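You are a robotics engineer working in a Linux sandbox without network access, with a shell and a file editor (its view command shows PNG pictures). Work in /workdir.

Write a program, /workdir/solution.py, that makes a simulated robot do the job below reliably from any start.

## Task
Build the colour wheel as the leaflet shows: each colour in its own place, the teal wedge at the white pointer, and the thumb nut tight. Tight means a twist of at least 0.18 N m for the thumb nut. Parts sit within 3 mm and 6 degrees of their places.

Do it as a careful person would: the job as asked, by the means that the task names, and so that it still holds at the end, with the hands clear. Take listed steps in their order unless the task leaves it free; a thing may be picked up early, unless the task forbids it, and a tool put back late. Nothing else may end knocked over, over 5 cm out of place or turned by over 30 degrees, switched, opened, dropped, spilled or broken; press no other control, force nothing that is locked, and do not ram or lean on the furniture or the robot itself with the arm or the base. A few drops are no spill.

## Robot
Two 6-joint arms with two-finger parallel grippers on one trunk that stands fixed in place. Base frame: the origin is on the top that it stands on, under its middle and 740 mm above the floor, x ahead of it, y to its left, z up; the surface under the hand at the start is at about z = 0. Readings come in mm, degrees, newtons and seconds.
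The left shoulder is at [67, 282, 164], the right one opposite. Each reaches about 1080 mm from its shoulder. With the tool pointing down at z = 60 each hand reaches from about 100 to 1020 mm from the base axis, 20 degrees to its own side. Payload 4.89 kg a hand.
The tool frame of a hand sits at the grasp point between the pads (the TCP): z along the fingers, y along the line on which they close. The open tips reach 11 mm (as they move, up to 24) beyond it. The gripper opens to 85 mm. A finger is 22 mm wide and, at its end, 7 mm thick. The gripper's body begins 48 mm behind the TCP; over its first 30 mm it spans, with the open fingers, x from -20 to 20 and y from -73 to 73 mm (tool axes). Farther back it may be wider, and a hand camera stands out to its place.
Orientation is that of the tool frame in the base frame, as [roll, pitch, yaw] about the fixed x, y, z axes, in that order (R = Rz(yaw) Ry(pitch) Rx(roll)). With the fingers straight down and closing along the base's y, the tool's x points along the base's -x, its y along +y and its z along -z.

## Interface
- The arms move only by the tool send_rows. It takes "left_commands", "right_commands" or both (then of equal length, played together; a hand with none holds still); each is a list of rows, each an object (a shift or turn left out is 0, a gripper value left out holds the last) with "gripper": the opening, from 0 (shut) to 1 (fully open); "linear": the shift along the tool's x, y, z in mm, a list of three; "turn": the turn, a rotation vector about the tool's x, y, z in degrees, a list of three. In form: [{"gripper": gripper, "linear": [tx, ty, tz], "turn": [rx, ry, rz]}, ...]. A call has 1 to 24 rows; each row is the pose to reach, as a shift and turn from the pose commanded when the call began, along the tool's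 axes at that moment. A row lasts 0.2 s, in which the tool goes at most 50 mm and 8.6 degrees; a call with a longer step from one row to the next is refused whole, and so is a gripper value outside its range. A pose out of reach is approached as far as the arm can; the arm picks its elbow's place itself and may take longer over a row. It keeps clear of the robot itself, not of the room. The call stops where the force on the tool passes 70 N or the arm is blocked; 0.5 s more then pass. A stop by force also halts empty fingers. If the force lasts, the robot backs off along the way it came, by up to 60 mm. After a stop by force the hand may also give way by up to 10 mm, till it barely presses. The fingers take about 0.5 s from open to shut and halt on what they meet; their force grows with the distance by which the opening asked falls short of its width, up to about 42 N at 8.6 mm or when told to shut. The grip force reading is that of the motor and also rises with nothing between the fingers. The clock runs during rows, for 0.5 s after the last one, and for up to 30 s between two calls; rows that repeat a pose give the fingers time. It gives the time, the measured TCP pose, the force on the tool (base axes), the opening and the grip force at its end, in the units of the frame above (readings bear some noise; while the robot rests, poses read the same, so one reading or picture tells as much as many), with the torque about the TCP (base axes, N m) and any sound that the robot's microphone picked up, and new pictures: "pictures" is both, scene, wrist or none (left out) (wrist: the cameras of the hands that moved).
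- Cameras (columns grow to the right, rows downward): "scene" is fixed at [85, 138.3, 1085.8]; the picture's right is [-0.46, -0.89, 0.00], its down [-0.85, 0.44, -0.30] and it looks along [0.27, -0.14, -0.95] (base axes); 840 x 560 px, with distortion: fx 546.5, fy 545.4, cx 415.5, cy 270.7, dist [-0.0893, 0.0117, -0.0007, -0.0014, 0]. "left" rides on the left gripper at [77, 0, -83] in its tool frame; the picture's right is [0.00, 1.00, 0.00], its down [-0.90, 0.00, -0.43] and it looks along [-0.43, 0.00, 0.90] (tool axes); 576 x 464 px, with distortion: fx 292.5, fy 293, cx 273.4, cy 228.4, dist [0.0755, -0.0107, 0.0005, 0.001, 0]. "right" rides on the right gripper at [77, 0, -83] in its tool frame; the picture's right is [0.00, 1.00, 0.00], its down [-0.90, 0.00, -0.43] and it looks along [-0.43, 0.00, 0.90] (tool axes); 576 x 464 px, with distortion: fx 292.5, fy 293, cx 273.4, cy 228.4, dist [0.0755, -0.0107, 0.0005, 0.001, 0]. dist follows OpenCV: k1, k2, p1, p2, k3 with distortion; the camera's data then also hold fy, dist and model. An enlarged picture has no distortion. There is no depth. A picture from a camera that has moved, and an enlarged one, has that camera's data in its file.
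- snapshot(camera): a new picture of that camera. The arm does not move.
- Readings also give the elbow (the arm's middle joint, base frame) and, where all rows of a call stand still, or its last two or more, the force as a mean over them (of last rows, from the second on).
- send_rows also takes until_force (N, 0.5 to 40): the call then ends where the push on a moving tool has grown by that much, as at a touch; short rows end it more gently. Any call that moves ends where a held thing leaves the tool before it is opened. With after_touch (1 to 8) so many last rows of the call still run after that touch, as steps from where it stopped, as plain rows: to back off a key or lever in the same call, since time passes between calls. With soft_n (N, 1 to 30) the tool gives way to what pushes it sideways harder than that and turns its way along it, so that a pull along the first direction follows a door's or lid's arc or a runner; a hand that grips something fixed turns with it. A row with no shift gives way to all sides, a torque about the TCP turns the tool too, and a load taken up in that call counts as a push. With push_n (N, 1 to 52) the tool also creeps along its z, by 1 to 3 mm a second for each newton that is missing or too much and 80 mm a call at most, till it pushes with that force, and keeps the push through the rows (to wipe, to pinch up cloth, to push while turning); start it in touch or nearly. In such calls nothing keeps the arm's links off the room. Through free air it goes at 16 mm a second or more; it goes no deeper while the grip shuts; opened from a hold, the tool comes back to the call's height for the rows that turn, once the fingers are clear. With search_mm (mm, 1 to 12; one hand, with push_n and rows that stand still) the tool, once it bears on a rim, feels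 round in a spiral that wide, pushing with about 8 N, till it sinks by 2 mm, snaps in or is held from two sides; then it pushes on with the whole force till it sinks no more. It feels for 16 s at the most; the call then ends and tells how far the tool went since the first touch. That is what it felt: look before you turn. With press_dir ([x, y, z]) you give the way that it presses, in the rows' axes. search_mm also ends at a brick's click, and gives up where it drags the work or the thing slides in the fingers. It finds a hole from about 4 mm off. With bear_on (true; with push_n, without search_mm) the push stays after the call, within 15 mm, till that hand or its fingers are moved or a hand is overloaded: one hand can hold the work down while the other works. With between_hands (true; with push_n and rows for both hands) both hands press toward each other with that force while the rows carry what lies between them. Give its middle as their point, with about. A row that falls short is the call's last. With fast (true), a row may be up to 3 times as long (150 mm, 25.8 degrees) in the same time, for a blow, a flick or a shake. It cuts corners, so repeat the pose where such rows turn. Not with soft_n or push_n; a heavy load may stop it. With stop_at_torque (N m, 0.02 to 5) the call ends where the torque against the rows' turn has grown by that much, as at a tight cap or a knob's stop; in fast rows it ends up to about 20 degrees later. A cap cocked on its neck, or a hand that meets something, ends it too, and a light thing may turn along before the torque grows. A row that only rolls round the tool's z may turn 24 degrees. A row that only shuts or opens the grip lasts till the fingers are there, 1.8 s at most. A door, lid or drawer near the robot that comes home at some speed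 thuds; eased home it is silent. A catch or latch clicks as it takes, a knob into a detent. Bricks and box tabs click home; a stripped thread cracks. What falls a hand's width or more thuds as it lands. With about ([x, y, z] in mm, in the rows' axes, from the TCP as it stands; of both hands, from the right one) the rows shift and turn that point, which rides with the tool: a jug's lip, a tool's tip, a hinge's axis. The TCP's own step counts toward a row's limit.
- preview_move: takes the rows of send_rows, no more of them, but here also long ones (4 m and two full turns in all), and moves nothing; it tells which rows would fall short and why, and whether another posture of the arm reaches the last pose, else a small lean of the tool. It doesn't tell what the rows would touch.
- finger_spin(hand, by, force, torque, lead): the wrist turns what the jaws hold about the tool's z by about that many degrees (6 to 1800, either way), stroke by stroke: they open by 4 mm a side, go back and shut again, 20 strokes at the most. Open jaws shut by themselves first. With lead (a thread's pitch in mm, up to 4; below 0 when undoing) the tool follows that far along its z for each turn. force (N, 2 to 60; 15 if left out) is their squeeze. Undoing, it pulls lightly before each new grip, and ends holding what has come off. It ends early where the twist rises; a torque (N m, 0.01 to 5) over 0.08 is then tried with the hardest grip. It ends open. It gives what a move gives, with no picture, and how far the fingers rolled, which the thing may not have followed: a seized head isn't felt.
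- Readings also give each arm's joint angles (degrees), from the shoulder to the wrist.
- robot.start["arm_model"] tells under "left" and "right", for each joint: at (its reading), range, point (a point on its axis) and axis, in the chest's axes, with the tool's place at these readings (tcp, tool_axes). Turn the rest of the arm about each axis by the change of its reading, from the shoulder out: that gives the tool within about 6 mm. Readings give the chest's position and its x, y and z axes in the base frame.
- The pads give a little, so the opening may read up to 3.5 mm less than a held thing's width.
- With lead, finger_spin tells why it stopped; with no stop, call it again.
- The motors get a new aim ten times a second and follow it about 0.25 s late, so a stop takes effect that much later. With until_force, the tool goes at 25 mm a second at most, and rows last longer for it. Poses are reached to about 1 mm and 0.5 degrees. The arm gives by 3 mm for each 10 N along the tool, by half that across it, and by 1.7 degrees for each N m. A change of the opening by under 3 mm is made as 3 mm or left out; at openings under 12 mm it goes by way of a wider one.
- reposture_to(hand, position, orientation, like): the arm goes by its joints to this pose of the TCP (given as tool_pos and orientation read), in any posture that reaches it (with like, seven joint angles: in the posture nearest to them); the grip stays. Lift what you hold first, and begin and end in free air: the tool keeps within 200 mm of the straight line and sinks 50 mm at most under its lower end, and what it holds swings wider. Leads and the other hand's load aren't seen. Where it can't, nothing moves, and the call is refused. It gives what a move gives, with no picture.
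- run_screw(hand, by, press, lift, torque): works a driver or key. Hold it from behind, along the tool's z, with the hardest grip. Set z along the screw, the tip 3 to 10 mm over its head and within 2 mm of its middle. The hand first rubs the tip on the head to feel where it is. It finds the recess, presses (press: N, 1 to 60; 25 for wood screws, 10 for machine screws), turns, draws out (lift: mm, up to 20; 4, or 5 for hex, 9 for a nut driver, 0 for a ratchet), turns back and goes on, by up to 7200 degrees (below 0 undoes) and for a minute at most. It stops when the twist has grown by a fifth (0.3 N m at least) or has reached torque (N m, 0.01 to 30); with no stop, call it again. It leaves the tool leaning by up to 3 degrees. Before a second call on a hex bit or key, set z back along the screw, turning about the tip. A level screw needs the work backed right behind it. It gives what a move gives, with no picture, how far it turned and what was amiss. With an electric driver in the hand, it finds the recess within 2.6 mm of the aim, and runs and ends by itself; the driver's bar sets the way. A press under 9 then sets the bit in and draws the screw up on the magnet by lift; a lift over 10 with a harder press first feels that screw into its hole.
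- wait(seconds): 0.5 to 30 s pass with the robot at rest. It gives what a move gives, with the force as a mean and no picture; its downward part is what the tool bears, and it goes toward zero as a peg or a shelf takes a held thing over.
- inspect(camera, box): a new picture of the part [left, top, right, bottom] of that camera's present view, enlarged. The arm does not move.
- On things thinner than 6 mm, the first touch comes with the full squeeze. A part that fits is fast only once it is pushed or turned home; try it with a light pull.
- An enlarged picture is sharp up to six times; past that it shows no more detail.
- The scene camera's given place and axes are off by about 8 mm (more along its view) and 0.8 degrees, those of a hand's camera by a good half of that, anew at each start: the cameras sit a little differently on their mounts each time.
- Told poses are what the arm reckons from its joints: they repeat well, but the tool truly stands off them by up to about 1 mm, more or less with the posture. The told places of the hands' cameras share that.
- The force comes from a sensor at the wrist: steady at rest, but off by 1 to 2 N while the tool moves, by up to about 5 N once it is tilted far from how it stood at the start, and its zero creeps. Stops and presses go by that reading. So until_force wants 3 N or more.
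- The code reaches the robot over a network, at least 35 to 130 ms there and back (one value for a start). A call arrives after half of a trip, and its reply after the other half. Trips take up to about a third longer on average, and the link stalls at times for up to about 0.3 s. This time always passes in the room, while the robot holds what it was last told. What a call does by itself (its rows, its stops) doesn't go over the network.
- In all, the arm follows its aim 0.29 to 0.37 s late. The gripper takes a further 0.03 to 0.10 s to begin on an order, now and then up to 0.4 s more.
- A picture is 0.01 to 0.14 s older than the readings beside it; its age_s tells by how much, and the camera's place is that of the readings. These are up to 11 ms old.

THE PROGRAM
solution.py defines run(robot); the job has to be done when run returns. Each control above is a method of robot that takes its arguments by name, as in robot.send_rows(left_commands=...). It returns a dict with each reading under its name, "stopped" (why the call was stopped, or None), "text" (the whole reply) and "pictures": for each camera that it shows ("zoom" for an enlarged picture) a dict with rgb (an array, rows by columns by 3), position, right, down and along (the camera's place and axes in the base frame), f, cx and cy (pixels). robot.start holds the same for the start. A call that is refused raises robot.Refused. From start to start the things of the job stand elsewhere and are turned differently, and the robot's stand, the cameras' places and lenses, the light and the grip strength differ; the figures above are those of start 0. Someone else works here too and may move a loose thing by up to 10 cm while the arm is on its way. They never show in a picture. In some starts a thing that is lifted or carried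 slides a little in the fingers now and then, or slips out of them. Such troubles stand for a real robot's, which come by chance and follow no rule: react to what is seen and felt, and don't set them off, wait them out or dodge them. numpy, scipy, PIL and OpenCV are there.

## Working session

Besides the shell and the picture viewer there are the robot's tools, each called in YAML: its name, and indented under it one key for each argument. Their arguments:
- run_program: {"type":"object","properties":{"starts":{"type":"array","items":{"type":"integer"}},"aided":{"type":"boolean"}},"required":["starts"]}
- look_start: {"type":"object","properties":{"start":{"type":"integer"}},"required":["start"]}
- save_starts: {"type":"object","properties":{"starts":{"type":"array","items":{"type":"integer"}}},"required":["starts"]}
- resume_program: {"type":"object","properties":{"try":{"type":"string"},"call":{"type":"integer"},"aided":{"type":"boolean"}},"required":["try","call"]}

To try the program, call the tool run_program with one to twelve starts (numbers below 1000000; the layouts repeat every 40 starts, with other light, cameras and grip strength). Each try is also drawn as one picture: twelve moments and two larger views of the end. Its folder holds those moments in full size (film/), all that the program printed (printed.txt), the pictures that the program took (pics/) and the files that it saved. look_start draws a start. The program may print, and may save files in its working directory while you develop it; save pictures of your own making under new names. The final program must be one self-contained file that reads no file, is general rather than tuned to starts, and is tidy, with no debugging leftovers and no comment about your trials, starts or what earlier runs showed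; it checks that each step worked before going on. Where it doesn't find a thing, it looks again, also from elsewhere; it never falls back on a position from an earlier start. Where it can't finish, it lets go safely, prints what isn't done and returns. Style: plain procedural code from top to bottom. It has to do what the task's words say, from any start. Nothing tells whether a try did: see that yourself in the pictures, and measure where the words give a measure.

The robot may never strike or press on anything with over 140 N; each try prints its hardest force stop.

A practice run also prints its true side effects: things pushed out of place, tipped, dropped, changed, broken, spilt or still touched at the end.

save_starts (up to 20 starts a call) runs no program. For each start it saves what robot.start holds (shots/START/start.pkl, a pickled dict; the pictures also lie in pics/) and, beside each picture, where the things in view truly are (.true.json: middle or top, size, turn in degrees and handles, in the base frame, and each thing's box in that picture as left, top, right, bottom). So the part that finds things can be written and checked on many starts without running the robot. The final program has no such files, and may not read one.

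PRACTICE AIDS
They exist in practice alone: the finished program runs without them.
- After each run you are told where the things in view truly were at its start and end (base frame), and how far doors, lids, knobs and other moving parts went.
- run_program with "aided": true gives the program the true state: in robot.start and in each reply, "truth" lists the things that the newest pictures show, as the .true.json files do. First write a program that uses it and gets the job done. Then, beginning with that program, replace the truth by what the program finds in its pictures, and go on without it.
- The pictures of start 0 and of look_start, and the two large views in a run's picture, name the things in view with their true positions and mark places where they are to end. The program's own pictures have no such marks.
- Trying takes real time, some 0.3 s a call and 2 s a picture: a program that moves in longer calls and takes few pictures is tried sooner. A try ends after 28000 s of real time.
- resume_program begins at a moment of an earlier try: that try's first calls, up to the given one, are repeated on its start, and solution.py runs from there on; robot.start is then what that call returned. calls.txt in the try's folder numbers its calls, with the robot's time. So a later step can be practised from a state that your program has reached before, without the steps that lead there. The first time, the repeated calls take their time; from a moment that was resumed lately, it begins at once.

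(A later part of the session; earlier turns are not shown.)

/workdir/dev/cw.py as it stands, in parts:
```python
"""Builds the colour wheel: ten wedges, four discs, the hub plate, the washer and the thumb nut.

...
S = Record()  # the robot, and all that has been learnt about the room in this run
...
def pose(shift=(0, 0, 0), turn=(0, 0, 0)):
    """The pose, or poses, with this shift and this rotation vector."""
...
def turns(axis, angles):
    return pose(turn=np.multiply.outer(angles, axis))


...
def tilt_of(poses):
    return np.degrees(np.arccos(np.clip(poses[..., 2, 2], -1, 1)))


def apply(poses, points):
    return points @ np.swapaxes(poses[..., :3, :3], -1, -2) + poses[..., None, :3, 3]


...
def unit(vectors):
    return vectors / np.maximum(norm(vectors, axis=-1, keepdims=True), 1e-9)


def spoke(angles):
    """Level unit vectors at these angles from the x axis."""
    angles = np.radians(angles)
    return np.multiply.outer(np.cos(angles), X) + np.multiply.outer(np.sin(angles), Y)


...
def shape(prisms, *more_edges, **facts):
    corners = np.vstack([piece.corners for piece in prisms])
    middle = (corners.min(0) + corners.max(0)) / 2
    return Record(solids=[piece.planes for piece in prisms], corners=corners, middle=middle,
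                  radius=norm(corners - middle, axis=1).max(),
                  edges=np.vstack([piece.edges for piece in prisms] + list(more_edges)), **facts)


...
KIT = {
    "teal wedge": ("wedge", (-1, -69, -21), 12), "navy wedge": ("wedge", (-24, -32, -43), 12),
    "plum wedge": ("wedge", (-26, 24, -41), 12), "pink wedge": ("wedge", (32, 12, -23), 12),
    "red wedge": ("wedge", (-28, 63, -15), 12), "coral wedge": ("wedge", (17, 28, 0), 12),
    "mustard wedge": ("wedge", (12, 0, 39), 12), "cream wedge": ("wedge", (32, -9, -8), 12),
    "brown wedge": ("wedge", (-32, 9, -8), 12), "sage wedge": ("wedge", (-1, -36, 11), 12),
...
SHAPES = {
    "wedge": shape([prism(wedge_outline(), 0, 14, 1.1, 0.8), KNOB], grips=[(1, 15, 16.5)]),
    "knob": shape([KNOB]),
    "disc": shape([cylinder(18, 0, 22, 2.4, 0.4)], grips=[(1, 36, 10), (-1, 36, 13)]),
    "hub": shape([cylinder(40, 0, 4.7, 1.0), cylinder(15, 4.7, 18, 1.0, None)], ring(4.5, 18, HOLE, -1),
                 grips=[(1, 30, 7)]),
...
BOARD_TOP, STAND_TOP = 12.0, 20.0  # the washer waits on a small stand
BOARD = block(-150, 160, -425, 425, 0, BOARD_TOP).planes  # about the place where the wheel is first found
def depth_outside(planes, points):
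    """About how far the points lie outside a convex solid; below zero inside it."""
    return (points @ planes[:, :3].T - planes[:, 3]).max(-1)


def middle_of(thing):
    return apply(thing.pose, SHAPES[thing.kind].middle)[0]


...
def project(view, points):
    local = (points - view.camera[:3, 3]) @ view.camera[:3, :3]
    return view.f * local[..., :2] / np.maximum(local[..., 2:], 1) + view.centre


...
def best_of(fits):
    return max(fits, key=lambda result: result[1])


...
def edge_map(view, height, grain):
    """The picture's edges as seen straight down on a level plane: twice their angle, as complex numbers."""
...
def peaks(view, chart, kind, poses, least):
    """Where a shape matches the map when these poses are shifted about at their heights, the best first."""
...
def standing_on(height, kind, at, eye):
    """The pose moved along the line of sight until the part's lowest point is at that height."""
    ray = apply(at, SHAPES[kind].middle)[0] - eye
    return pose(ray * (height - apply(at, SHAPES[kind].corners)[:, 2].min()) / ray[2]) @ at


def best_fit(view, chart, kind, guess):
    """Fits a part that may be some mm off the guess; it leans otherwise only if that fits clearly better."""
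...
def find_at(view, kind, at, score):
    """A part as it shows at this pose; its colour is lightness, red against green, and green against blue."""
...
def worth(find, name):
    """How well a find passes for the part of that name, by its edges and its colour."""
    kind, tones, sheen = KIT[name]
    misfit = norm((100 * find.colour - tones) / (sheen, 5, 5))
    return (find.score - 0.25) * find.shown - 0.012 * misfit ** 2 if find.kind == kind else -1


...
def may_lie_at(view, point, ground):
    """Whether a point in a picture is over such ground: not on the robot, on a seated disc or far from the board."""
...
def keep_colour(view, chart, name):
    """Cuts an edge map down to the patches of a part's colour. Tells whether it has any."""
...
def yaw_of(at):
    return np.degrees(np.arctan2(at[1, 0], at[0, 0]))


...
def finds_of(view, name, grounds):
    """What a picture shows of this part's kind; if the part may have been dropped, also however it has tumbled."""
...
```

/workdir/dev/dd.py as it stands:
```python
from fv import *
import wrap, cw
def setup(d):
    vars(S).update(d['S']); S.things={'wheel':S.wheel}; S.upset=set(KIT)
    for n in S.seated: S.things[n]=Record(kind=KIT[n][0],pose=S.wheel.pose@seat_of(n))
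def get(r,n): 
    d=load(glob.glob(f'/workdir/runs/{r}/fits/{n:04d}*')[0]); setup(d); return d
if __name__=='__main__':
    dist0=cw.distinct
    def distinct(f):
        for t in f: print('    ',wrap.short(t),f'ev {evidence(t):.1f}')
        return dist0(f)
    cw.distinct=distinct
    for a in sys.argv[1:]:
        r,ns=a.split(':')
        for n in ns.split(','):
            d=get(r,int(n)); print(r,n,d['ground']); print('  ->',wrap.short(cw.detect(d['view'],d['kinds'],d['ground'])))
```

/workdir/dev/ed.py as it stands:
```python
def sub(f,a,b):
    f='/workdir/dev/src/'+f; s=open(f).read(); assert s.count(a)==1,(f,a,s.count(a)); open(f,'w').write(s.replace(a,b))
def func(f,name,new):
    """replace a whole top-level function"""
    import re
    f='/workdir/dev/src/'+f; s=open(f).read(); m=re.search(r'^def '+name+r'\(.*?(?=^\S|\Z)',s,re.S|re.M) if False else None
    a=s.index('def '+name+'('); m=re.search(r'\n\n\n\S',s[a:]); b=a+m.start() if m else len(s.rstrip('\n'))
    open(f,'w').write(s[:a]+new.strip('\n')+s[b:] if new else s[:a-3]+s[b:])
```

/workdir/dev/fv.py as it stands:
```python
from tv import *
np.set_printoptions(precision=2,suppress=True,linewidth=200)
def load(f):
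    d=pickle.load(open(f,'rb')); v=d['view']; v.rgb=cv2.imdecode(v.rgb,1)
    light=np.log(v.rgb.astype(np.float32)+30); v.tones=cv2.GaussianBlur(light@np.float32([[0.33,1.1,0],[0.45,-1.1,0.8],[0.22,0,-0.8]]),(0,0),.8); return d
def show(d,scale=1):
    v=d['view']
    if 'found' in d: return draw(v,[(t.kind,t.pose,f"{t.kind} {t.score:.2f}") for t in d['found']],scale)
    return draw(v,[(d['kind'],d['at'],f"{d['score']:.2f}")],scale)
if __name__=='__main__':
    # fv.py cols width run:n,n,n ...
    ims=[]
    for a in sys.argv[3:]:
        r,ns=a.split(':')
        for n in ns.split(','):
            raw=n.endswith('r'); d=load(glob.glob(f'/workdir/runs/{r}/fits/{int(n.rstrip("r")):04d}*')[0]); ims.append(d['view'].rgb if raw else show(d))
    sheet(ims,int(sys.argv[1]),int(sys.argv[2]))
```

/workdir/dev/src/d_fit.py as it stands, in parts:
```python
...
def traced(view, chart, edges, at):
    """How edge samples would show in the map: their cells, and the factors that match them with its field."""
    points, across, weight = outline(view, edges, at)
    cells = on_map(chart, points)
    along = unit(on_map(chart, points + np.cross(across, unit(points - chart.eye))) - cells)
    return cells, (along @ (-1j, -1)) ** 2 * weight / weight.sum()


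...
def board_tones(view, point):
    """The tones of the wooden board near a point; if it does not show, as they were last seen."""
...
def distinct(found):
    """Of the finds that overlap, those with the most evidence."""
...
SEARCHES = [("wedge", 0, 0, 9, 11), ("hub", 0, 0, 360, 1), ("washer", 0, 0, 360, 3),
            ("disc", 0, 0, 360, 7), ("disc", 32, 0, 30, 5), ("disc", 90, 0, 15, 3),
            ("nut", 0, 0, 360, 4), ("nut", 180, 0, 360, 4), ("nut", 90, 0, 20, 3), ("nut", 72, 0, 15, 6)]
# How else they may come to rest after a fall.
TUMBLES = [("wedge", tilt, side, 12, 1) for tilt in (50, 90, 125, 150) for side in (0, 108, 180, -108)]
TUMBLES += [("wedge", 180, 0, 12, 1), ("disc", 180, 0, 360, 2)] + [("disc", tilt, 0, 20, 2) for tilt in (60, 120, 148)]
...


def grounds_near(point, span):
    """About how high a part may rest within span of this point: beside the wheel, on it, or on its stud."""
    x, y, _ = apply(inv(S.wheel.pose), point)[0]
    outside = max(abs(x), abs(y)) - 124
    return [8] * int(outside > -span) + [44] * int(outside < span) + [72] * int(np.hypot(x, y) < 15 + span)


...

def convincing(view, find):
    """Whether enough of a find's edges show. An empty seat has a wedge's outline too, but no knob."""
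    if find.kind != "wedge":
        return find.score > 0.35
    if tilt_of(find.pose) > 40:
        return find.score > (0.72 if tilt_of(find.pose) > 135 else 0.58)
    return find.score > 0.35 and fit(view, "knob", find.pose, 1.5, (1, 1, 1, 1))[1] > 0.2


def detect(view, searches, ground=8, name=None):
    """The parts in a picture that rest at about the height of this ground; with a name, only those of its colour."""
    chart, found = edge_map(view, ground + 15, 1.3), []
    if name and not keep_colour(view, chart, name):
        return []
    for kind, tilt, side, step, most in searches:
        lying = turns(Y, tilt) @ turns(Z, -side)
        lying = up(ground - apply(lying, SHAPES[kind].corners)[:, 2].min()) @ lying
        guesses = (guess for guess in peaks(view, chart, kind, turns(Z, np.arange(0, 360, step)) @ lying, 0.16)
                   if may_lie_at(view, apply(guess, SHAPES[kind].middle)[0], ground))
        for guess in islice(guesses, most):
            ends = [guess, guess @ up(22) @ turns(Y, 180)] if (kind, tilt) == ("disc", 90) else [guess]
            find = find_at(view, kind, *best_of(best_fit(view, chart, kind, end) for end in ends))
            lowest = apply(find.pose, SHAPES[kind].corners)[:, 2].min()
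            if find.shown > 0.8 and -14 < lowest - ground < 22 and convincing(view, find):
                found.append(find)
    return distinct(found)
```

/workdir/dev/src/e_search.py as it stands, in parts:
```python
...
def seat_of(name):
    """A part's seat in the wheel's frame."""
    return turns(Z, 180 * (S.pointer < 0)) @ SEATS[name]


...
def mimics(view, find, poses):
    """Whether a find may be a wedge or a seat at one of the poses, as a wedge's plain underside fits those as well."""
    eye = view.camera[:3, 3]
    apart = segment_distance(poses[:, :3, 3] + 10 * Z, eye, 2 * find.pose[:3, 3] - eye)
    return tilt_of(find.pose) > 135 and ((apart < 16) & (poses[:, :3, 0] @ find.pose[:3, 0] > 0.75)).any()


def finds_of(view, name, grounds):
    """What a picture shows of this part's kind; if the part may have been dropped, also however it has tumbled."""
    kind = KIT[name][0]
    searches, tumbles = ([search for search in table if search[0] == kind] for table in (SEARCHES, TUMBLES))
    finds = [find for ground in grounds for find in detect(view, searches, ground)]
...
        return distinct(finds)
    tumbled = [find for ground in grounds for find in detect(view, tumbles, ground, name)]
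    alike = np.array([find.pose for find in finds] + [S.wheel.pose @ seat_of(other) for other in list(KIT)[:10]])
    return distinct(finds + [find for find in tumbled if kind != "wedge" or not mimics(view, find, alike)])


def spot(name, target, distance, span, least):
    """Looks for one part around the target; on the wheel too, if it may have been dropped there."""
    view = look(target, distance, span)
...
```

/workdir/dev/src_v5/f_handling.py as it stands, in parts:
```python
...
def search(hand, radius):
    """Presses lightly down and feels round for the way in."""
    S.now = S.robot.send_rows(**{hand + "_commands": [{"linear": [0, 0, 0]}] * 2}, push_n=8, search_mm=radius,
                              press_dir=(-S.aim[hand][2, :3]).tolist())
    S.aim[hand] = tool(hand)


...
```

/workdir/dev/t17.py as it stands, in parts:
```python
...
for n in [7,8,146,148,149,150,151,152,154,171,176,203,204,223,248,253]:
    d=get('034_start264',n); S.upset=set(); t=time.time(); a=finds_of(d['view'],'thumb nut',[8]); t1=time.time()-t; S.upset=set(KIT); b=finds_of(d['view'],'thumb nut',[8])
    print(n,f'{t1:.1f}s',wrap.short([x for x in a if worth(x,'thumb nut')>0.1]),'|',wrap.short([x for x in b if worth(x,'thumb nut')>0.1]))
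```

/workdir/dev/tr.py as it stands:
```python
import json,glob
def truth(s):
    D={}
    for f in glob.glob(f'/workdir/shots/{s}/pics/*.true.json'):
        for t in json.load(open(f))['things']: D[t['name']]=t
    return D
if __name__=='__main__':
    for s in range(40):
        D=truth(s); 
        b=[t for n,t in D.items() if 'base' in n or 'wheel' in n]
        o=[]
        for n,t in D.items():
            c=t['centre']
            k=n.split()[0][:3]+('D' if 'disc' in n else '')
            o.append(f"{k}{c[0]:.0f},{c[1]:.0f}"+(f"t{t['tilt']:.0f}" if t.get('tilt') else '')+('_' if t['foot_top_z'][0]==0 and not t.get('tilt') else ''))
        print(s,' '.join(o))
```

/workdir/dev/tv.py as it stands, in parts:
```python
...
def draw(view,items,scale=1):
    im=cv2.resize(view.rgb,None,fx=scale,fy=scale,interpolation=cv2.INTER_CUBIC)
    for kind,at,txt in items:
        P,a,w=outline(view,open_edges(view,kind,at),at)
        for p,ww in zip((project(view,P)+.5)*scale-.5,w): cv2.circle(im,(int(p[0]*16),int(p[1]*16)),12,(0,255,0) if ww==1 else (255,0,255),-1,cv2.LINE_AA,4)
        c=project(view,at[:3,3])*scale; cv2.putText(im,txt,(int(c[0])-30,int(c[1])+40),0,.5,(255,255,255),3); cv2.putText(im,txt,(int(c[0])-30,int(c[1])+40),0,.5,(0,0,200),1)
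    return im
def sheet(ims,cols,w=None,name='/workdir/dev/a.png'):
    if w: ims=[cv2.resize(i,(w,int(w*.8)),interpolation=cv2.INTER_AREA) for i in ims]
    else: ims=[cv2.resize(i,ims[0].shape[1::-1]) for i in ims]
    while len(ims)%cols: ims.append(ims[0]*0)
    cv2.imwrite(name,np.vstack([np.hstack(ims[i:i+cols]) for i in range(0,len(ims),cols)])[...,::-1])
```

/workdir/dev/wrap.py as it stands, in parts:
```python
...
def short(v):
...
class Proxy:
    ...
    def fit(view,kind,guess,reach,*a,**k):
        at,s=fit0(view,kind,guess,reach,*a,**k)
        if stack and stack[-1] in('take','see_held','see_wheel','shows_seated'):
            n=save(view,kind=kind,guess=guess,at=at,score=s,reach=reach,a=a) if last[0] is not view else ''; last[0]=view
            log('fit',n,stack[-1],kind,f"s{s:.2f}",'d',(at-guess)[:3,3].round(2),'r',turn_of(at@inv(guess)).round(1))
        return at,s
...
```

```bash
cd /workdir/dev; export OMP_NUM_THREADS=1 OPENBLAS_NUM_THREADS=1; cat > t18.py <<'E'
from dd import *
d=get('034_start264',171); S.upset=set(); true=[x for x in finds_of(d['view'],'thumb nut',[8]) if worth(x,'thumb nut')>0.1][0].pose
ims=[]
for n in [148,151,152,154,176,203,204,223,253]:
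    d=get('034_start264',n); v=d['view']; a,s=fit(v,'nut',true,4,(8,.1,.2,15)); f=find_at(v,'nut',a,s)
    eye=v.camera[:3,3]
    print(n,'true fit',wrap.short(f),'shown %.2f'%f.shown,'view angle %.0f'%np.degrees(np.arccos(unit(eye-middle_of(f))@a[:3,2])),'may',may_lie_at(v,middle_of(f),8))
    ch=edge_map(v,23,1.3); lying=turns(Y,72); lying=up(8-apply(lying,SHAPES['nut'].corners)[:,2].min())@lying
    for k,g in enumerate(islice(peaks(v,ch,'nut',turns(Z,np.arange(0,360,15))@lying,0.16),20)):
        m=apply(g,SHAPES['nut'].middle)[0]
        if norm((m-middle_of(f))[:2])<20: print('    peak',k,m.round(),'dyaw',round((yaw_of(g)-yaw_of(a)+180)%360-180),may_lie_at(v,m,8),wrap.short(find_at(v,'nut',*best_fit(v,ch,'nut',g))))
    c=project(v,middle_of(f)[None])[0].astype(int); r=int(v.f*30/norm(eye-middle_of(f))); im=draw(v,[('nut',a,'')],1)
    im=cv2.copyMakeBorder(im,200,200,200,200,0); ims.append(cv2.resize(im[c[1]-r+200:c[1]+r+200,c[0]-r+200:c[0]+r+200],(300,300)))
sheet(ims,5,300)
E
python3 t18.py
```

```text
148 true fit nut[ 220.6 -481.5   13.1]t72 s0.85 c[ 5.  5. 25.] shown 1.00 view angle 69 may True
    peak 0 [ 224. -481.   21.] dyaw 101 True nut[ 222.3 -480.6   13.1]t72 s0.24 c[-10.   6.  25.]
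    peak 1 [ 208. -484.   21.] dyaw 86 True nut[ 206.2 -484.4   13.1]t72 s0.24 c[17.  4. 25.]
    peak 3 [ 238. -481.   21.] dyaw 86 True nut[ 234.4 -480.1   13.1]t72 s0.30 c[-12.   6.  25.]
151 true fit nut[ 220.9 -481.8   13.1]t72 s0.91 c[-20.   6.  24.] shown 1.00 view angle 61 may True
    peak 5 [ 225. -477.   21.] dyaw 116 True nut[ 221.6 -477.7   13.1]t72 s0.34 c[-29.   6.  21.]
    peak 15 [ 236. -482.   21.] dyaw 71 True nut[ 234.3 -479.8   13.1]t72 s0.34 c[-40.   6.  18.]
152 true fit nut[ 221.1 -481.7   13.1]t72 s0.83 c[ 4.  6. 26.] shown 1.00 view angle 77 may True
    peak 1 [ 222. -479.   21.] dyaw -109 True nut[ 220.5 -478.1   13.1]t72 s0.42 c[ 5.  5. 25.]
154 true fit nut[ 220.8 -482.1   13.1]t72 s0.83 c[-50.   8.  24.] shown 0.94 view angle 44 may True
    peak 1 [ 227. -474.   21.] dyaw 28 True nut[ 222.8 -479.4   13.1]t72 s0.39 c[-53.   8.  24.]
176 true fit nut[ 220.7 -481.5   13.1]t72 s0.82 c[-65.  11.  26.] shown 1.00 view angle 39 may True
    peak 0 [ 215. -473.   21.] dyaw -33 True nut[ 217.3 -480.1   13.1]t72 s0.37 c[-65.  11.  27.]
203 true fit nut[ 220.6 -481.4   13.1]t72 s0.84 c[-64.  12.  25.] shown 1.00 view angle 39 may True
    peak 0 [ 215. -472.   21.] dyaw -33 True nut[ 217.5 -479.8   13.1]t72 s0.42 c[-64.  12.  26.]
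204 true fit nut[ 220.9 -481.7   13.1]t72 s0.85 c[-35.   7.  24.] shown 1.00 view angle 52 may True
    peak 0 [ 224. -476.   21.] dyaw 102 True nut[ 221.9 -477.7   13.1]t72 s0.28 c[-56.   7.  23.]
    peak 1 [ 206. -490.   21.] dyaw 102 True nut[ 206.8 -493.7   13.1]t72 s0.25 c[ 6. -1. 12.]
    peak 4 [ 239. -477.   21.] dyaw 72 True nut[ 235.4 -479.1   13.1]t72 s0.24 c[-37.   7.  23.]
223 true fit nut[ 221.  -481.6   13.1]t72 s0.82 c[-2.  5. 24.] shown 1.00 view angle 68 may True
    peak 0 [ 220. -482.   21.] dyaw -94 True nut[ 220.2 -481.2   13.1]t72 s0.34 c[-4.  5. 22.]
    peak 1 [ 221. -467.   21.] dyaw 176 True nut[ 220.1 -466.7   13.1]t72 s0.44 c[-12.   5.  22.]
253 true fit nut[ 220.8 -481.6   13.1]t72 s0.84 c[-64.  11.  26.] shown 1.00 view angle 39 may True
    peak 0 [ 215. -473.   21.] dyaw -34 True nut[ 220.9 -483.    11.1]t71 s0.75 c[-64.  11.  26.]
```

View /workdir/dev/a.png

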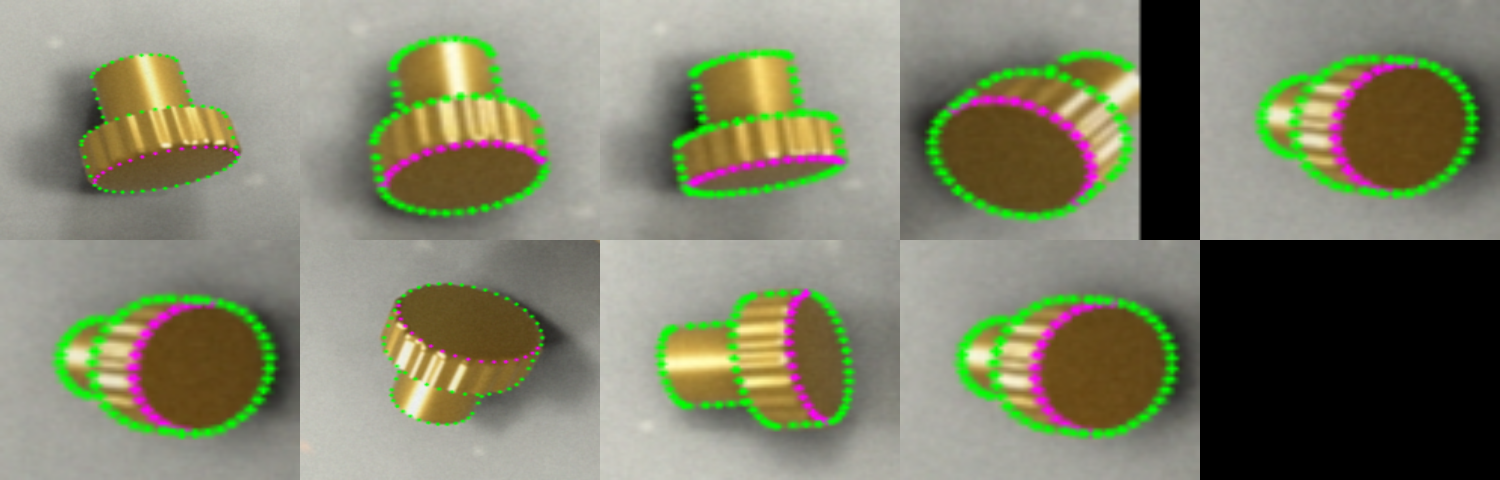

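```bash
cd /workdir/dev; export OMP_NUM_THREADS=1 OPENBLAS_NUM_THREADS=1; cat > t18.py <<'E'
from dd import *
import time
d=get('034_start264',171); S.upset=set(); true=[x for x in finds_of(d['view'],'thumb nut',[8]) if worth(x,'thumb nut')>0.1][0].pose
for n in [148,149,150,151,152,154,171,176,203,204,223,248,253]:
    d=get('034_start264',n); v=d['view']
    ch=edge_map(v,23,1.3); keep_colour(v,ch,'thumb nut'); lying=turns(Y,72); lying=up(8-apply(lying,SHAPES['nut'].corners)[:,2].min())@lying
    t=time.time(); A=[]
    for y in range(0,360,20):
        for g in islice(peaks(v,ch,'nut',turns(Z,[y])@lying,0.05),1):
            A.append(best_fit(v,ch,'nut',g))
    t1=time.time()-t; t=time.time(); B=[]
    for g in islice(peaks(v,ch,'nut',turns(Z,np.arange(0,360,15))@lying,0.16),1):
        m=apply(g,SHAPES['nut'].middle)[0]
        B+=[best_fit(v,ch,'nut',pose(m,y*Z)@pose(-m)@g) for y in range(0,360,20)]
    t2=time.time()-t; t=time.time(); C=[]
    for g in islice(peaks(v,ch,'nut',turns(Z,np.arange(0,360,15))@lying,0.16),1):
        m=apply(g,SHAPES['nut'].middle)[0]
        C+=[fit(v,'nut',standing_on(0,'nut',pose(m,y*Z)@pose(-m)@g,v.camera[:3,3]),8,(8,.1,.2,15)) for y in range(0,360,20)]
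    f=lambda R: wrap.short(find_at(v,'nut',*best_of(R)))[:38] if R else None
    print(n,ch.field.shape,f(A),'%.1f'%t1,'|',f(B),'%.1f'%t2,'|',f(C),'%.1f'%(time.time()-t))
E
python3 t18.py
```

```text
148 (20, 17) nut[ 218.3 -467.5   13.1]t72 s0.48 c[- 1.1 | nut[ 220.6 -481.5   13.1]t72 s0.85 c[  1.1 | nut[ 220.6 -481.5   13.1]t72 s0.85 c[  0.3
149 (19, 22) nut[ 220.9 -481.5   13.1]t72 s0.85 c[- 0.7 | nut[ 219.1 -467.    13.1]t72 s0.51 c[- 0.7 | nut[ 220.9 -481.5   13.1]t72 s0.85 c[- 0.3
150 (23, 19) nut[ 220.9 -481.5   13.1]t72 s0.83 c[- 0.7 | nut[ 221.  -481.4   13.1]t72 s0.83 c[- 0.7 | nut[ 221.  -481.4   13.1]t72 s0.83 c[- 0.3
151 (18, 25) nut[ 220.9 -481.8   13.1]t72 s0.91 c[- 0.7 | nut[ 220.9 -481.8   13.1]t72 s0.91 c[- 0.7 | nut[ 220.8 -481.8   13.1]t72 s0.91 c[- 0.4
152 (26, 22) nut[ 221.1 -481.7   13.1]t72 s0.83 c[  0.8 | nut[ 288.9 -491.7   13.1]t72 s0.04 c[  0.8 | nut[ 289.  -491.5   13.1]t72 s0.04 c[  0.3
154 (25, 29) nut[ 220.9 -482.    13.1]t72 s0.83 c[- 1.3 | nut[ 220.8 -482.1   13.1]t72 s0.83 c[- 1.1 | nut[ 220.9 -482.    13.1]t72 s0.85 c[- 0.4
171 (19, 26) nut[ 220.8 -481.3   13.1]t72 s0.86 c[- 1.0 | nut[ 220.8 -481.3   13.1]t72 s0.86 c[- 0.8 | nut[ 220.8 -481.3   13.1]t72 s0.86 c[- 0.4
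176 (26, 27) nut[ 222.1 -477.5   11.2]t37 s0.83 c[- 1.3 | nut[ 221.7 -484.     9.5]t71 s0.88 c[- 1.3 | nut[ 220.7 -481.5   13.1]t72 s0.82 c[- 0.4
203 (27, 27) nut[ 220.6 -481.4   13.1]t72 s0.84 c[- 1.2 | nut[ 221.4 -483.3   10.3]t71 s0.86 c[- 0.9 | nut[ 220.6 -481.4   13.1]t72 s0.84 c[- 0.2
204 (20, 27) nut[ 220.9 -481.7   13.1]t72 s0.85 c[- 1.1 | nut[ 220.9 -481.7   13.1]t72 s0.85 c[- 1.0 | nut[ 220.9 -481.7   13.1]t72 s0.85 c[- 0.3
223 (15, 16) nut[ 220.9 -481.6   13.1]t72 s0.81 c[- 1.0 | None 0.0 | None 0.0
248 (21, 27) nut[ 220.7 -481.7   13.1]t72 s0.84 c[- 0.9 | nut[ 220.8 -481.7   13.1]t72 s0.83 c[- 0.9 | nut[ 220.8 -481.7   13.1]t72 s0.82 c[- 0.4
253 (26, 28) nut[ 221.2 -475.6   14.1]t37 s0.85 c[- 1.3 | nut[ 220.8 -481.6   13.1]t72 s0.84 c[- 1.2 | nut[ 220.8 -481.6   13.1]t72 s0.84 c[- 0.4
```

```bash
cd /workdir/dev; export OMP_NUM_THREADS=1 OPENBLAS_NUM_THREADS=1; grep -n "nut\[" ../runs/030*/log.txt ../runs/029*/log.txt ../runs/031*/log.txt| grep detect | cut -c1-170 | head -30; grep -A12 "finger_spin" ../runs/028_start258/log.txt | grep -n "saved\|spot thumb" | head;  awk '$1>735' ../runs/028_start258/log.txt | grep "saved\|spot thumb" | head -24 | cut -c1-80
```

```text
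../runs/030_start258/log.txt:13:  23 1038.0    = detect [nut[316.5 278.2  59.2]t0 s0.43 c[-2.  8. 42.]] cpu1.4
../runs/030_start258/log.txt:15:  23 1038.0    = detect [nut[356.1 241.1  94.5]t0 s0.84 c[-23.  10.  29.]] 
../runs/030_start258/log.txt:17:  23 1038.0    = detect [nut[351.7 220.1  65.5]t30 s0.55 c[-3.  6. 29.], nut[309.8 276.9  68.3]t40 s0.44 c[-1.  8. 42.]] cpu2.5
../runs/030_start258/log.txt:19:  23 1038.0    = detect [nut[357.7 236.5  96.3]t40 s0.75 c[-16.   7.  29.]] 
../runs/030_start258/log.txt:36:  44 1065.9    = detect [nut[407.3 235.5  60.3]t40 s0.42 c[-23.   8.  25.]] cpu1.4
../runs/030_start258/log.txt:54:  52 1079.0    = detect [nut[403.8 213.9  46.8]t61 s0.48 c[-19.   8.  29.], nut[413.4 232.5  62.7]t110 s0.36 c[-21.   9.  29.]] cpu1.8
../runs/030_start258/log.txt:63:  56 1090.8    = detect [nut[404.9 233.9  59.8]t0 s0.48 c[-27.  12.  37.]] cpu1.2
../runs/030_start258/log.txt:69:  56 1090.8    = detect [nut[409.6 230.6  64.8]t64 s0.81 c[-32.  11.  35.]] cpu1.7
../runs/030_start258/log.txt:84:  82 1126.8    = detect [nut[432.  491.6  25.5]t0 s0.84 c[-18.   8.  27.]] 
../runs/030_start258/log.txt:86:  82 1126.8    = detect [nut[435.4 488.5  28.1]t40 s0.73 c[-11.   7.  27.]] cpu1.1
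../runs/030_start258/log.txt:109: 115 1183.3    = detect [nut[355.6 241.3  95.1]t0 s0.85 c[-31.  12.  29.]] 
../runs/030_start258/log.txt:111: 115 1183.3    = detect [nut[368.5 224.7  70.2]t40 s0.51 c[-37.  10.  27.]] cpu2.3
../runs/030_start258/log.txt:113: 115 1183.3    = detect [nut[360.2 238.5  97.4]t46 s0.79 c[-39.  10.  27.]] 
../runs/030_start258/log.txt:128: 136 1212.5    = detect [nut[318.8 263.6  62.4]t125 s0.36 c[ 5.  6. 40.]] cpu2.0
../runs/030_start258/log.txt:140: 140 1219.9    = detect [nut[297.1 256.3  57. ]t110 s0.38 c[-4. 12. 39.]] cpu1.9
../runs/030_start258/log.txt:154: 144 1230.6    = detect [nut[321.8 288.3  64.2]t105 s0.48 c[-22.   7.  37.]] cpu2.6
../runs/030_start258/log.txt:168: 148 1241.4    = detect [nut[295.9 304.7  62.2]t40 s0.41 c[ 2.  7. 40.]] cpu2.3
../runs/030_start258/log.txt:178: 152 1251.0    = detect [nut[237.4 531.1  25.1]t72 s0.41 c[-30.   8.  25.]] 
../runs/030_start258/log.txt:180: 152 1251.0    = detect [nut[284.  313.3  55.7]t82 s0.51 c[12.  7. 37.]] cpu1.2
../runs/030_start258/log.txt:192: 156 1258.0    = detect [nut[278.5 312.2  59.4]t103 s0.54 c[-20.  14.  31.]] cpu1.8
../runs/030_start258/log.txt:200: 160 1265.8    = detect [nut[314.3 283.6  65.3]t0 s0.41 c[-7.  7. 40.]] cpu1.5
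../runs/030_start258/log.txt:204: 160 1265.8    = detect [nut[294.2 268.6  55.4]t61 s0.51 c[-5.  7. 42.]] cpu2.7
../runs/030_start258/log.txt:208: 164 1275.7    = detect [nut[515.2 396.4  29. ]t101 s0.71 c[11. -0.  1.]] 
../runs/030_start258/log.txt:210: 164 1275.7    = detect [nut[473.  250.9  60.9]t85 s0.70 c[-55.   1.  -1.]] 
../runs/030_start258/log.txt:218: 168 1282.4    = detect [nut[516.5 140.   33.2]t100 s0.67 c[-9.  0.  1.]] 
../runs/030_start258/log.txt:226: 168 1282.4    = detect [nut[301.8 262.5  51.7]t77 s0.49 c[-9.  7. 37.], nut[323.6 270.4  62.6]t40 s0.38 c[-11.   7.  36.]] cpu1.8
../runs/030_start258/log.txt:234: 175 1294.8    = detect [nut[230.8 522.2  11.7]t83 s0.72 c[-29.  10.  28.]] 
../runs/030_start258/log.txt:238: 175 1294.8    = detect [nut[235.7 519.1  25.1]t72 s0.36 c[-27.   9.  27.]] 
../runs/030_start258/log.txt:244: 179 1301.1    = detect [nut[219.  528.2  25.5]t0 s0.38 c[-3.  8. 27.]] 
../runs/030_start258/log.txt:246: 179 1301.1    = detect [nut[230.5 524.9  25.1]t72 s0.78 c[-3. 11. 30.]] cpu1.1
10: 733 1029.2  spot thumb nut [355.2 239.7  95.2] 210 170 0.15
12: 737 1032.7   saved 147
 737 1032.7   saved 147
 737 1032.7   saved 148
 741 1040.0  spot thumb nut [394.1 287.4  57.7] 210 170 0.15
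 745 1043.2   saved 150
 745 1043.2   saved 151
 745 1043.2   saved 152
 745 1043.2  spot thumb nut [394.1 287.4  57.7] 360 380 0.25
 749 1049.0   saved 153
 749 1049.0   saved 154
 749 1049.0   saved 155
 749 1049.0  spot thumb nut [394.1 287.4  57.7] 360 380 0.25
 753 1056.5   saved 156
 753 1056.5   saved 157
 753 1056.5   saved 158
 753 1056.5  spot thumb nut [405.8 240.5  20. ] 360 380 0.25
 757 1063.3   saved 159
 757 1063.3   saved 160
 757 1063.3   saved 161
 757 1063.3  spot thumb nut [315.4 340.1  20. ] 360 380 0.25
 761 1069.1   saved 162
 761 1069.1   saved 163
 761 1069.1   saved 164
 761 1069.1  spot thumb nut [404.9 440.5  20. ] 360 380 0.25
 765 1075.3   saved 165
```

```bash
cd /workdir/dev; export OMP_NUM_THREADS=1 OPENBLAS_NUM_THREADS=1; grep "nut\[\|take nut\|see_held nut" ../runs/034_start263/log.txt | sed -E 's/(wedge|hub|washer|disc)\[[^]]*\]t[0-9]* s[0-9.]* c\[[^]]*\],?//g' | cut -c1-150; python3 fv.py 4 400 034_start263:152,153,7r,8r 028_start243:145,146 028_start252:146,147
```

```text
  54   80.2   = detect [    nut[511.1 174.3  14.4]t66 s0.78 c[-10.   0.  -1.]] cpu5.6
  70  115.4   = detect [ nut[ 202.9 -441.6   13.5]t0 s0.85 c[-41.  14.  30.],  ] cpu5.3
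  74  125.0   = detect [   nut[ 211.  -439.6   25.4]t0 s0.79 c[24.  4. 28.]] cpu5.6
 762 1108.4    = detect [nut[ 211.8 -439.8   30.1]t19 s0.88 c[25.  5. 29.]] 
 771 1129.8   fit 153 take nut s0.70 d [-0.28  1.16 -2.21] r [8.  3.2 0.7]
 782 1145.6    fit 154 see_held nut s0.61 d [-3.38 -0.02 -0.06] r [ 0.5  0.1 -0.4]
 787 1150.1    fit 156 see_held nut s0.63 d [-0.85 -0.4  -0.46] r [-0.7  0.8 -0.2]
 795 1167.3  tighten left nut[356.   -9.7  91.3]t1 s0.88 c[25.  5. 29.]
```

View /workdir/dev/a.png

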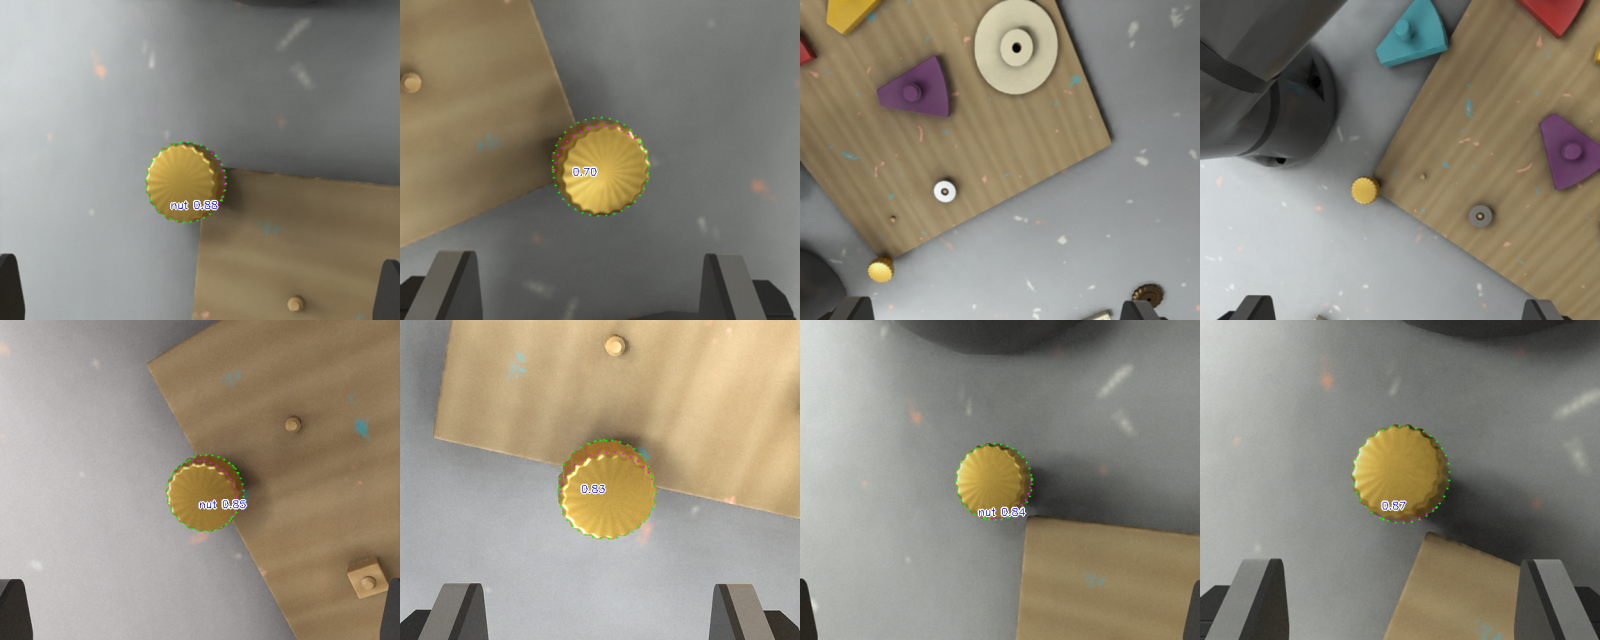

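```bash
cd /workdir/dev; export OMP_NUM_THREADS=1 OPENBLAS_NUM_THREADS=1; python3 - <<'E'
from ed import *
sub('d_fit.py',', ("nut", 72, 0, 15, 6)]',']')
sub('d_fit.py','''TUMBLES += [("nut", tilt, 0, 15, 6) for tilt in (40, 110, 145)]
''','')
func('d_fit.py','best_fit','''
def resting_fit(view, chart, kind, guess, reach):
    """Fits a part that keeps its tilt and, unless it is on the wheel, rests on the table, the board or the stand."""
    if chart.corner[2] > 45:
        return fit(view, kind, guess, reach, (8, 8, 0.2, 15))
    off_board = depth_outside(BOARD[:4], apply(inv(S.board) @ guess, SHAPES[kind].middle))[0]
    grounds = [0] * int(off_board > -5) + [BOARD_TOP] * int(off_board < 12) + [STAND_TOP] * (kind == "washer")
    return best_of(fit(view, kind, standing_on(ground, kind, guess, chart.eye), reach, (8, 0.1, 0.2, 15))
                   for ground in grounds)


def best_fit(view, chart, kind, guess):
    """Fits a part that may be some mm off the guess; it leans otherwise only if that fits clearly better.

    The nut looks much the same at any lean when it is seen along its axis, so its lean counts against it.
    """
    centre = apply(guess, SHAPES[kind].middle)[0]
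    shifts = np.array([(x, y) for x in range(-5, 6) for y in range(-5, 6)])
    trials = []
    for lean in [0 * Z, *(11 * spoke(np.arange(0, 360, 60))), *(22 * spoke(np.arange(0, 360, 30)))]:
        at = pose(centre, lean) @ pose(-centre) @ guess
        cells, factors = traced(view, chart, SHAPES[kind].edges, at)
        cells = np.clip(np.rint(cells + shifts[:, None]).astype(int), 0, np.array(chart.field.shape[::-1]) - 1)
        match = (chart.field[cells[..., 1], cells[..., 0]] @ factors).real
        trials.append((match.max(), pose((*chart.grain * shifts[match.argmax()], 0)) @ at))
    level, score = resting_fit(view, chart, kind, trials[0][1], 4)
    trials.sort(key=lambda trial: -trial[0])
    if score > 0.75 or trials[0][0] < 0.3:
        return level, score
    at, other = best_of(fit(view, kind, at, 4) for _, at in trials[:3])
    if other > score + 0.2 and tilt_of(inv(guess) @ at) > 5:
        return at, other - 0.2 * (kind == "nut")
    return level, score
''')
func('d_fit.py','keep_colour','''
def patches_of(view, chart, name):
    """Which cells of an edge map lie well within a patch of a part's colour."""
    colours = 100 * (cv2.GaussianBlur(chart.tones, (0, 0), 1.2) - board_tones(view, chart.eye))
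    palette = [KIT[name][1], (0, 0, 0)] + [tones for kind, tones, _ in KIT.values() if kind == KIT[name][0]]
    misfits = np.array([norm((colours - tones) / (20, 5, 5), axis=2) for tones in palette])
    return cv2.erode((misfits[0] < np.minimum(misfits.min(0) + 1.5, 8)).astype(np.uint8), np.ones((7, 7)))


def keep_colour(view, chart, name):
    """Cuts an edge map down to the patches of a part's colour. Tells whether it has any."""
    patches = cv2.dilate(patches_of(view, chart, name), np.ones((31, 31) if KIT[name][0] == "wedge" else (13, 13)))
    x, y, columns, rows = cv2.boundingRect(patches)
    chart.field = (chart.field * patches)[y:y + rows, x:x + columns]
    chart.corner = chart.corner + chart.grain * np.array([x, y, 0])
    chart.sight = chart.corner + chart.grain * np.array([columns, rows, 0]) / 2 - chart.eye
    return rows > 0
''')
func('d_fit.py','convincing','''
def convincing(view, find, ground):
    """Whether a find rests on this ground and enough of it shows. An empty seat has a wedge's outline, but no knob."""
    if find.shown < 0.8 or not -14 < apply(find.pose, SHAPES[find.kind].corners)[:, 2].min() - ground < 22:
        return False
    if find.kind != "wedge":
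        return find.score > 0.35
    if tilt_of(find.pose) > 40:
        return find.score > (0.72 if tilt_of(find.pose) > 135 else 0.58)
    return find.score > 0.35 and fit(view, "knob", find.pose, 1.5, (1, 1, 1, 1))[1] > 0.2
''')
sub('d_fit.py','''            lowest = apply(find.pose, SHAPES[kind].corners)[:, 2].min()
            if find.shown > 0.8 and -14 < lowest - ground < 22 and convincing(view, find):
                found.append(find)
    return distinct(found)
''','''            if convincing(view, find, ground):
                found.append(find)
    return distinct(found)


def toppled_nuts(view, ground):
    """The nut on its side. Its knurl blurs the edge map, so it is tried every way round at each patch of brass."""
    chart, found = edge_map(view, ground + 15, 1.3), []
    lying = turns(Z, np.arange(0, 360, 20))[:, None] @ turns(Y, (72, 90) if ground < 20 else (45, 70, 95, 125))
    for cell in cv2.connectedComponentsWithStats(patches_of(view, chart, "thumb nut"))[3][1:]:
        centre = chart.corner + chart.grain * np.r_[cell, 0]
        if may_lie_at(view, centre, ground):
            guesses = pose(centre) @ lying.reshape(-1, 4, 4) @ pose(-SHAPES["nut"].middle)
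            at, score = best_of(resting_fit(view, chart, "nut", guess, 8) for guess in guesses)
            leaning, other = fit(view, "nut", at, 4)
            found.append(find_at(view, "nut", *best_of([(at, score), (leaning, other - 0.1)])))
    return [find for find in found if find.score > 0.6 and convincing(view, find, ground)]
''')
func('e_search.py','finds_of','''
def finds_of(view, name, grounds):
    """What a picture shows of this part's kind; if the part may have been upset, also however it has tumbled."""
    kind = KIT[name][0]
    searches, tumbles = ([search for search in table if search[0] == kind] for table in (SEARCHES, TUMBLES))
    finds = [find for ground in grounds for find in detect(view, searches, ground)]
    if kind == "nut" and name in S.upset:
        finds += [find for ground in grounds for find in toppled_nuts(view, ground)]
    if name not in S.upset or not tumbles or (kind == "wedge" and any(worth(find, name) > 0.35 for find in finds)):
        return distinct(finds)
    tumbled = [find for ground in grounds for find in detect(view, tumbles, ground, name)]
    alike = np.array([find.pose for find in finds] + [S.wheel.pose @ seat_of(other) for other in list(KIT)[:10]])
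    return distinct(finds + [find for find in tumbled if kind != "wedge" or not mimics(view, find, alike)])
''')
E
python3 build.py
cat > t17.py <<'E'
from dd import *
import glob,time
for r,lim in [('034_start264',16),('028_start258',10),('030_start258',22),('034_start271',5),('034_start272',3)]:
    last=None; k=0; print(r)
    for f in sorted(glob.glob(f'/workdir/runs/{r}/fits/*_spot.pkl')):
        d=pickle.load(open(f,'rb'))
        if d['name']!='thumb nut' or d['call']==last: continue
        last=d['call']; k+=1
        if k>lim: break
        d=load(f); setup(d); v=d['view']; tgt=v.camera[:3,3]+v.camera[:3,2]*0
        ray=np.r_[(np.array(v.rgb.shape[1::-1])/2-v.centre)/v.f,1]@v.camera[:3,:3].T; tgt=v.camera[:3,3]+ray*(30-v.camera[2,3])/ray[2]
        gs=grounds_near(tgt,85 if v.camera[2,3]<300 else 190); t=time.time(); b=finds_of(v,'thumb nut',gs)
        print(' ',f[-13:-9],gs,f'{time.time()-t:.1f}s',[wrap.short(x)+' w%.2f'%worth(x,'thumb nut') for x in b if worth(x,'thumb nut')>0.1])
E
python3 t17.py
```

```text
034_start264
  0146 [8] 1.8s ['nut[ 215.4 -455.1   13.5]t0 s0.77 c[ 8.  5. 26.] w0.50']
  0148 [8] 1.9s ['nut[ 220.6 -481.5   13.1]t72 s0.85 c[ 5.  5. 25.] w0.57']
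  0149 [8] 1.8s ['nut[ 220.9 -481.5   13.1]t72 s0.85 c[-3.  6. 25.] w0.58']
  0150 [8] 2.1s ['nut[ 221.  -481.4   13.1]t72 s0.83 c[ 2.  5. 26.] w0.56']
  0151 [8] 1.6s []
  0152 [8] 1.6s ['nut[ 221.1 -481.7   13.1]t72 s0.84 c[ 4.  6. 26.] w0.56']
  0153 [8, 44] 1.5s []
  0154 [8, 44] 2.5s []
  0155 [8] 1.8s ['nut[ 221.5 -481.8   13.1]t72 s0.83 c[-33.   6.  21.] w0.57']
  0156 [8, 44] 2.6s []
  0157 [8, 44] 3.3s []
  0158 [8, 44] 3.4s []
  0159 [8, 44, 72] 3.7s []
  0160 [8, 44, 72] 4.9s []
  0161 [8, 44, 72] 4.7s []
  0162 [8, 44] 1.6s []
028_start258
  0141 [8] 1.9s ['nut[ 207.8 -150.8   25.5]t0 s0.76 c[-39.   9.  26.] w0.51']
  0147 [44, 72] 8.3s ['nut[396.9 289.5  64.6]t70 s0.71 c[-15.  12.  34.] w0.42']
  0150 [8, 44, 72] 5.9s ['nut[397.5 290.3  64.3]t70 s0.74 c[-6.  9. 31.] w0.47']
  0153 [8, 44, 72] 4.8s ['nut[398.4 289.9  61.4]t70 s0.77 c[-23.   8.  26.] w0.52']
  0156 [8, 44, 72] 5.1s ['nut[397.8 289.8  63.9]t70 s0.74 c[-36.   8.  27.] w0.49']
  0159 [8, 44, 72] 7.7s ['nut[398.1 290.2  64.8]t76 s0.74 c[-47.   7.  29.] w0.49']
  0162 [8, 44, 72] 6.3s ['nut[397.7 290.3  64.3]t70 s0.76 c[-35.   8.  29.] w0.51']
  0165 [8, 44] 5.1s ['nut[397.8 292.1  67.2]t70 s0.64 c[-26.   8.  26.] w0.34']
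  0167 [8, 44, 72] 4.1s []
  0170 [8, 44, 72] 4.4s []
030_start258
  0005 [44, 72] 6.7s ['nut[356.1 241.1  94.5]t0 s0.84 c[-23.  10.  29.] w0.58', 'nut[352.4 217.   64.7]t45 s0.61 c[-0.  6. 29.] w0.34']
  0010 [8, 44, 72] 5.6s ['nut[409.9 230.9  66.1]t66 s0.64 c[-27.   7.  28.] w0.39']
  0017 [8, 44, 72] 7.0s []
  0023 [8, 44, 72] 7.0s ['nut[410.8 235.3  60.4]t45 s0.66 c[-32.  12.  36.] w0.37']
  0031 [8] 1.7s ['nut[432.  491.6  25.5]t0 s0.84 c[-18.   8.  27.] w0.59']
  0038 [44, 72] 7.2s ['nut[355.6 241.3  95.1]t0 s0.85 c[-31.  12.  29.] w0.59']
  0043 [8, 44] 4.9s []
  0047 [8, 44, 72] 5.0s []
  0053 [8, 44, 72] 5.7s []
  0059 [8, 44, 72] 8.5s []
  0065 [8, 44] 4.4s ['nut[230.3 523.6  26.5]t75 s0.68 c[-33.   9.  27.] w0.43']
  0069 [8, 44, 72] 4.5s []
  0075 [8, 44] 5.9s []
  0079 [8, 44] 3.0s []
  0083 [8, 44, 72] 6.9s []
  0089 [8, 44] 3.1s ['nut[230.8 522.2  11.7]t83 s0.52 c[-29.  10.  28.] w0.27']
  0093 [8] 1.9s ['nut[230.4 524.9  25.1]t72 s0.79 c[-2. 10. 30.] w0.52']
  0097 [8] 2.1s ['nut[384.2 590.9  26.7]t90 s0.77 c[-15.   8.  28.] w0.51']
  0101 [8] 1.9s ['nut[336.2 587.5  25.4]t0 s0.85 c[-26.   8.  28.] w0.60']
  0108 [44, 72] 8.6s ['nut[353.2 240.1  95.1]t0 s0.88 c[-25.   9.  26.] w0.63']
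034_start271
  0152 [8] 2.7s ['nut[ 209.2 -362.6   25.5]t0 s0.80 c[-30.   9.  30.] w0.55']
  0154 [8] 1.4s []
  0156 [8] 1.5s ['nut[ 224.4 -346.1   25.4]t0 s0.82 c[-22.   6.  29.] w0.56']
  0158 [8] 2.3s ['nut[ 224.1 -345.9   25.5]t0 s0.82 c[-7.  6. 29.] w0.55']
034_start272
  0152 [8] 1.7s ['nut[ 166.3 -372.7   13.5]t0 s0.82 c[-19.   5.  27.] w0.56']
  0155 [8] 2.0s ['nut[ 434.  -309.9   25.5]t0 s0.86 c[-33.  10.  28.] w0.61']
```

```bash
cd /workdir/dev; export OMP_NUM_THREADS=1 OPENBLAS_NUM_THREADS=1; cat leaf.py; ls ../shots | wc -l
```

```text
import cv2,glob,sys,numpy as np
sift=cv2.SIFT_create()
def shift(a,b):
    (ka,da),(kb,db)=a,b
    m=[x for x,y in cv2.BFMatcher().knnMatch(da,db,k=2) if x.distance<0.6*y.distance]
    d=np.array([np.subtract(kb[x.trainIdx].pt,ka[x.queryIdx].pt) for x in m]).reshape(-1,2); n=np.linalg.norm(d,axis=1)
    return int((n<0.6).sum()),int(((n>1)&(n<30)).sum())
for r in sorted(glob.glob('/workdir/runs/'+sys.argv[1])):
    fs=sorted(glob.glob(r+'/film/*'))
    ims=[cv2.imread(f) for f in fs]; ims=[i for i in ims if i.shape==ims[0].shape]
    F=[]
    for im in ims:
        g=cv2.cvtColor(im,cv2.COLOR_BGR2GRAY); hsv=cv2.cvtColor(im,cv2.COLOR_BGR2HSV)
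        white=((hsv[...,1]<40)&(g>np.percentile(g,90))).astype(np.uint8); white=cv2.morphologyEx(white,cv2.MORPH_CLOSE,np.ones((25,25)))
        white[200:]=0
        F.append(sift.detectAndCompute(g,white))
    print(r[-12:],' '.join('%d/%d'%shift(F[0],f) for f in F[1:]))
40
```

```bash
cd /workdir/dev; export OMP_NUM_THREADS=1 OPENBLAS_NUM_THREADS=1; python3 - <<'E'
import cv2,glob,json,numpy as np,pickle
from tr import truth
ims=[]
for s in range(40):
    D=truth(s); hub=D.get('hub plate')
    p=pickle.load(open(f'/workdir/shots/{s}/start.pkl','rb'))['pictures']['scene']
    ref=np.array(hub['centre'][:2]) if hub else None
    if ref is None: ims.append(np.zeros((150,200,3),np.uint8)); continue
    c=np.array([ref[0]+135,ref[1]+300,70.])-p['position']; R=np.array([p['right'],p['down'],p['along']]); l=R@c
    u,v=(p['f']*l[:2]/l[2]+(p['cx'],p['cy'])).astype(int)
    im=cv2.copyMakeBorder(p['rgb'][...,::-1].copy(),100,100,100,100,0); ims.append(cv2.resize(im[v+100-45:v+100+45,u+100-60:u+100+60],(200,150),interpolation=cv2.INTER_CUBIC))
cv2.imwrite('a.png',np.vstack([np.hstack(ims[k*8:k*8+8]) for k in range(5)]))
E
```

```text
(no output)
```

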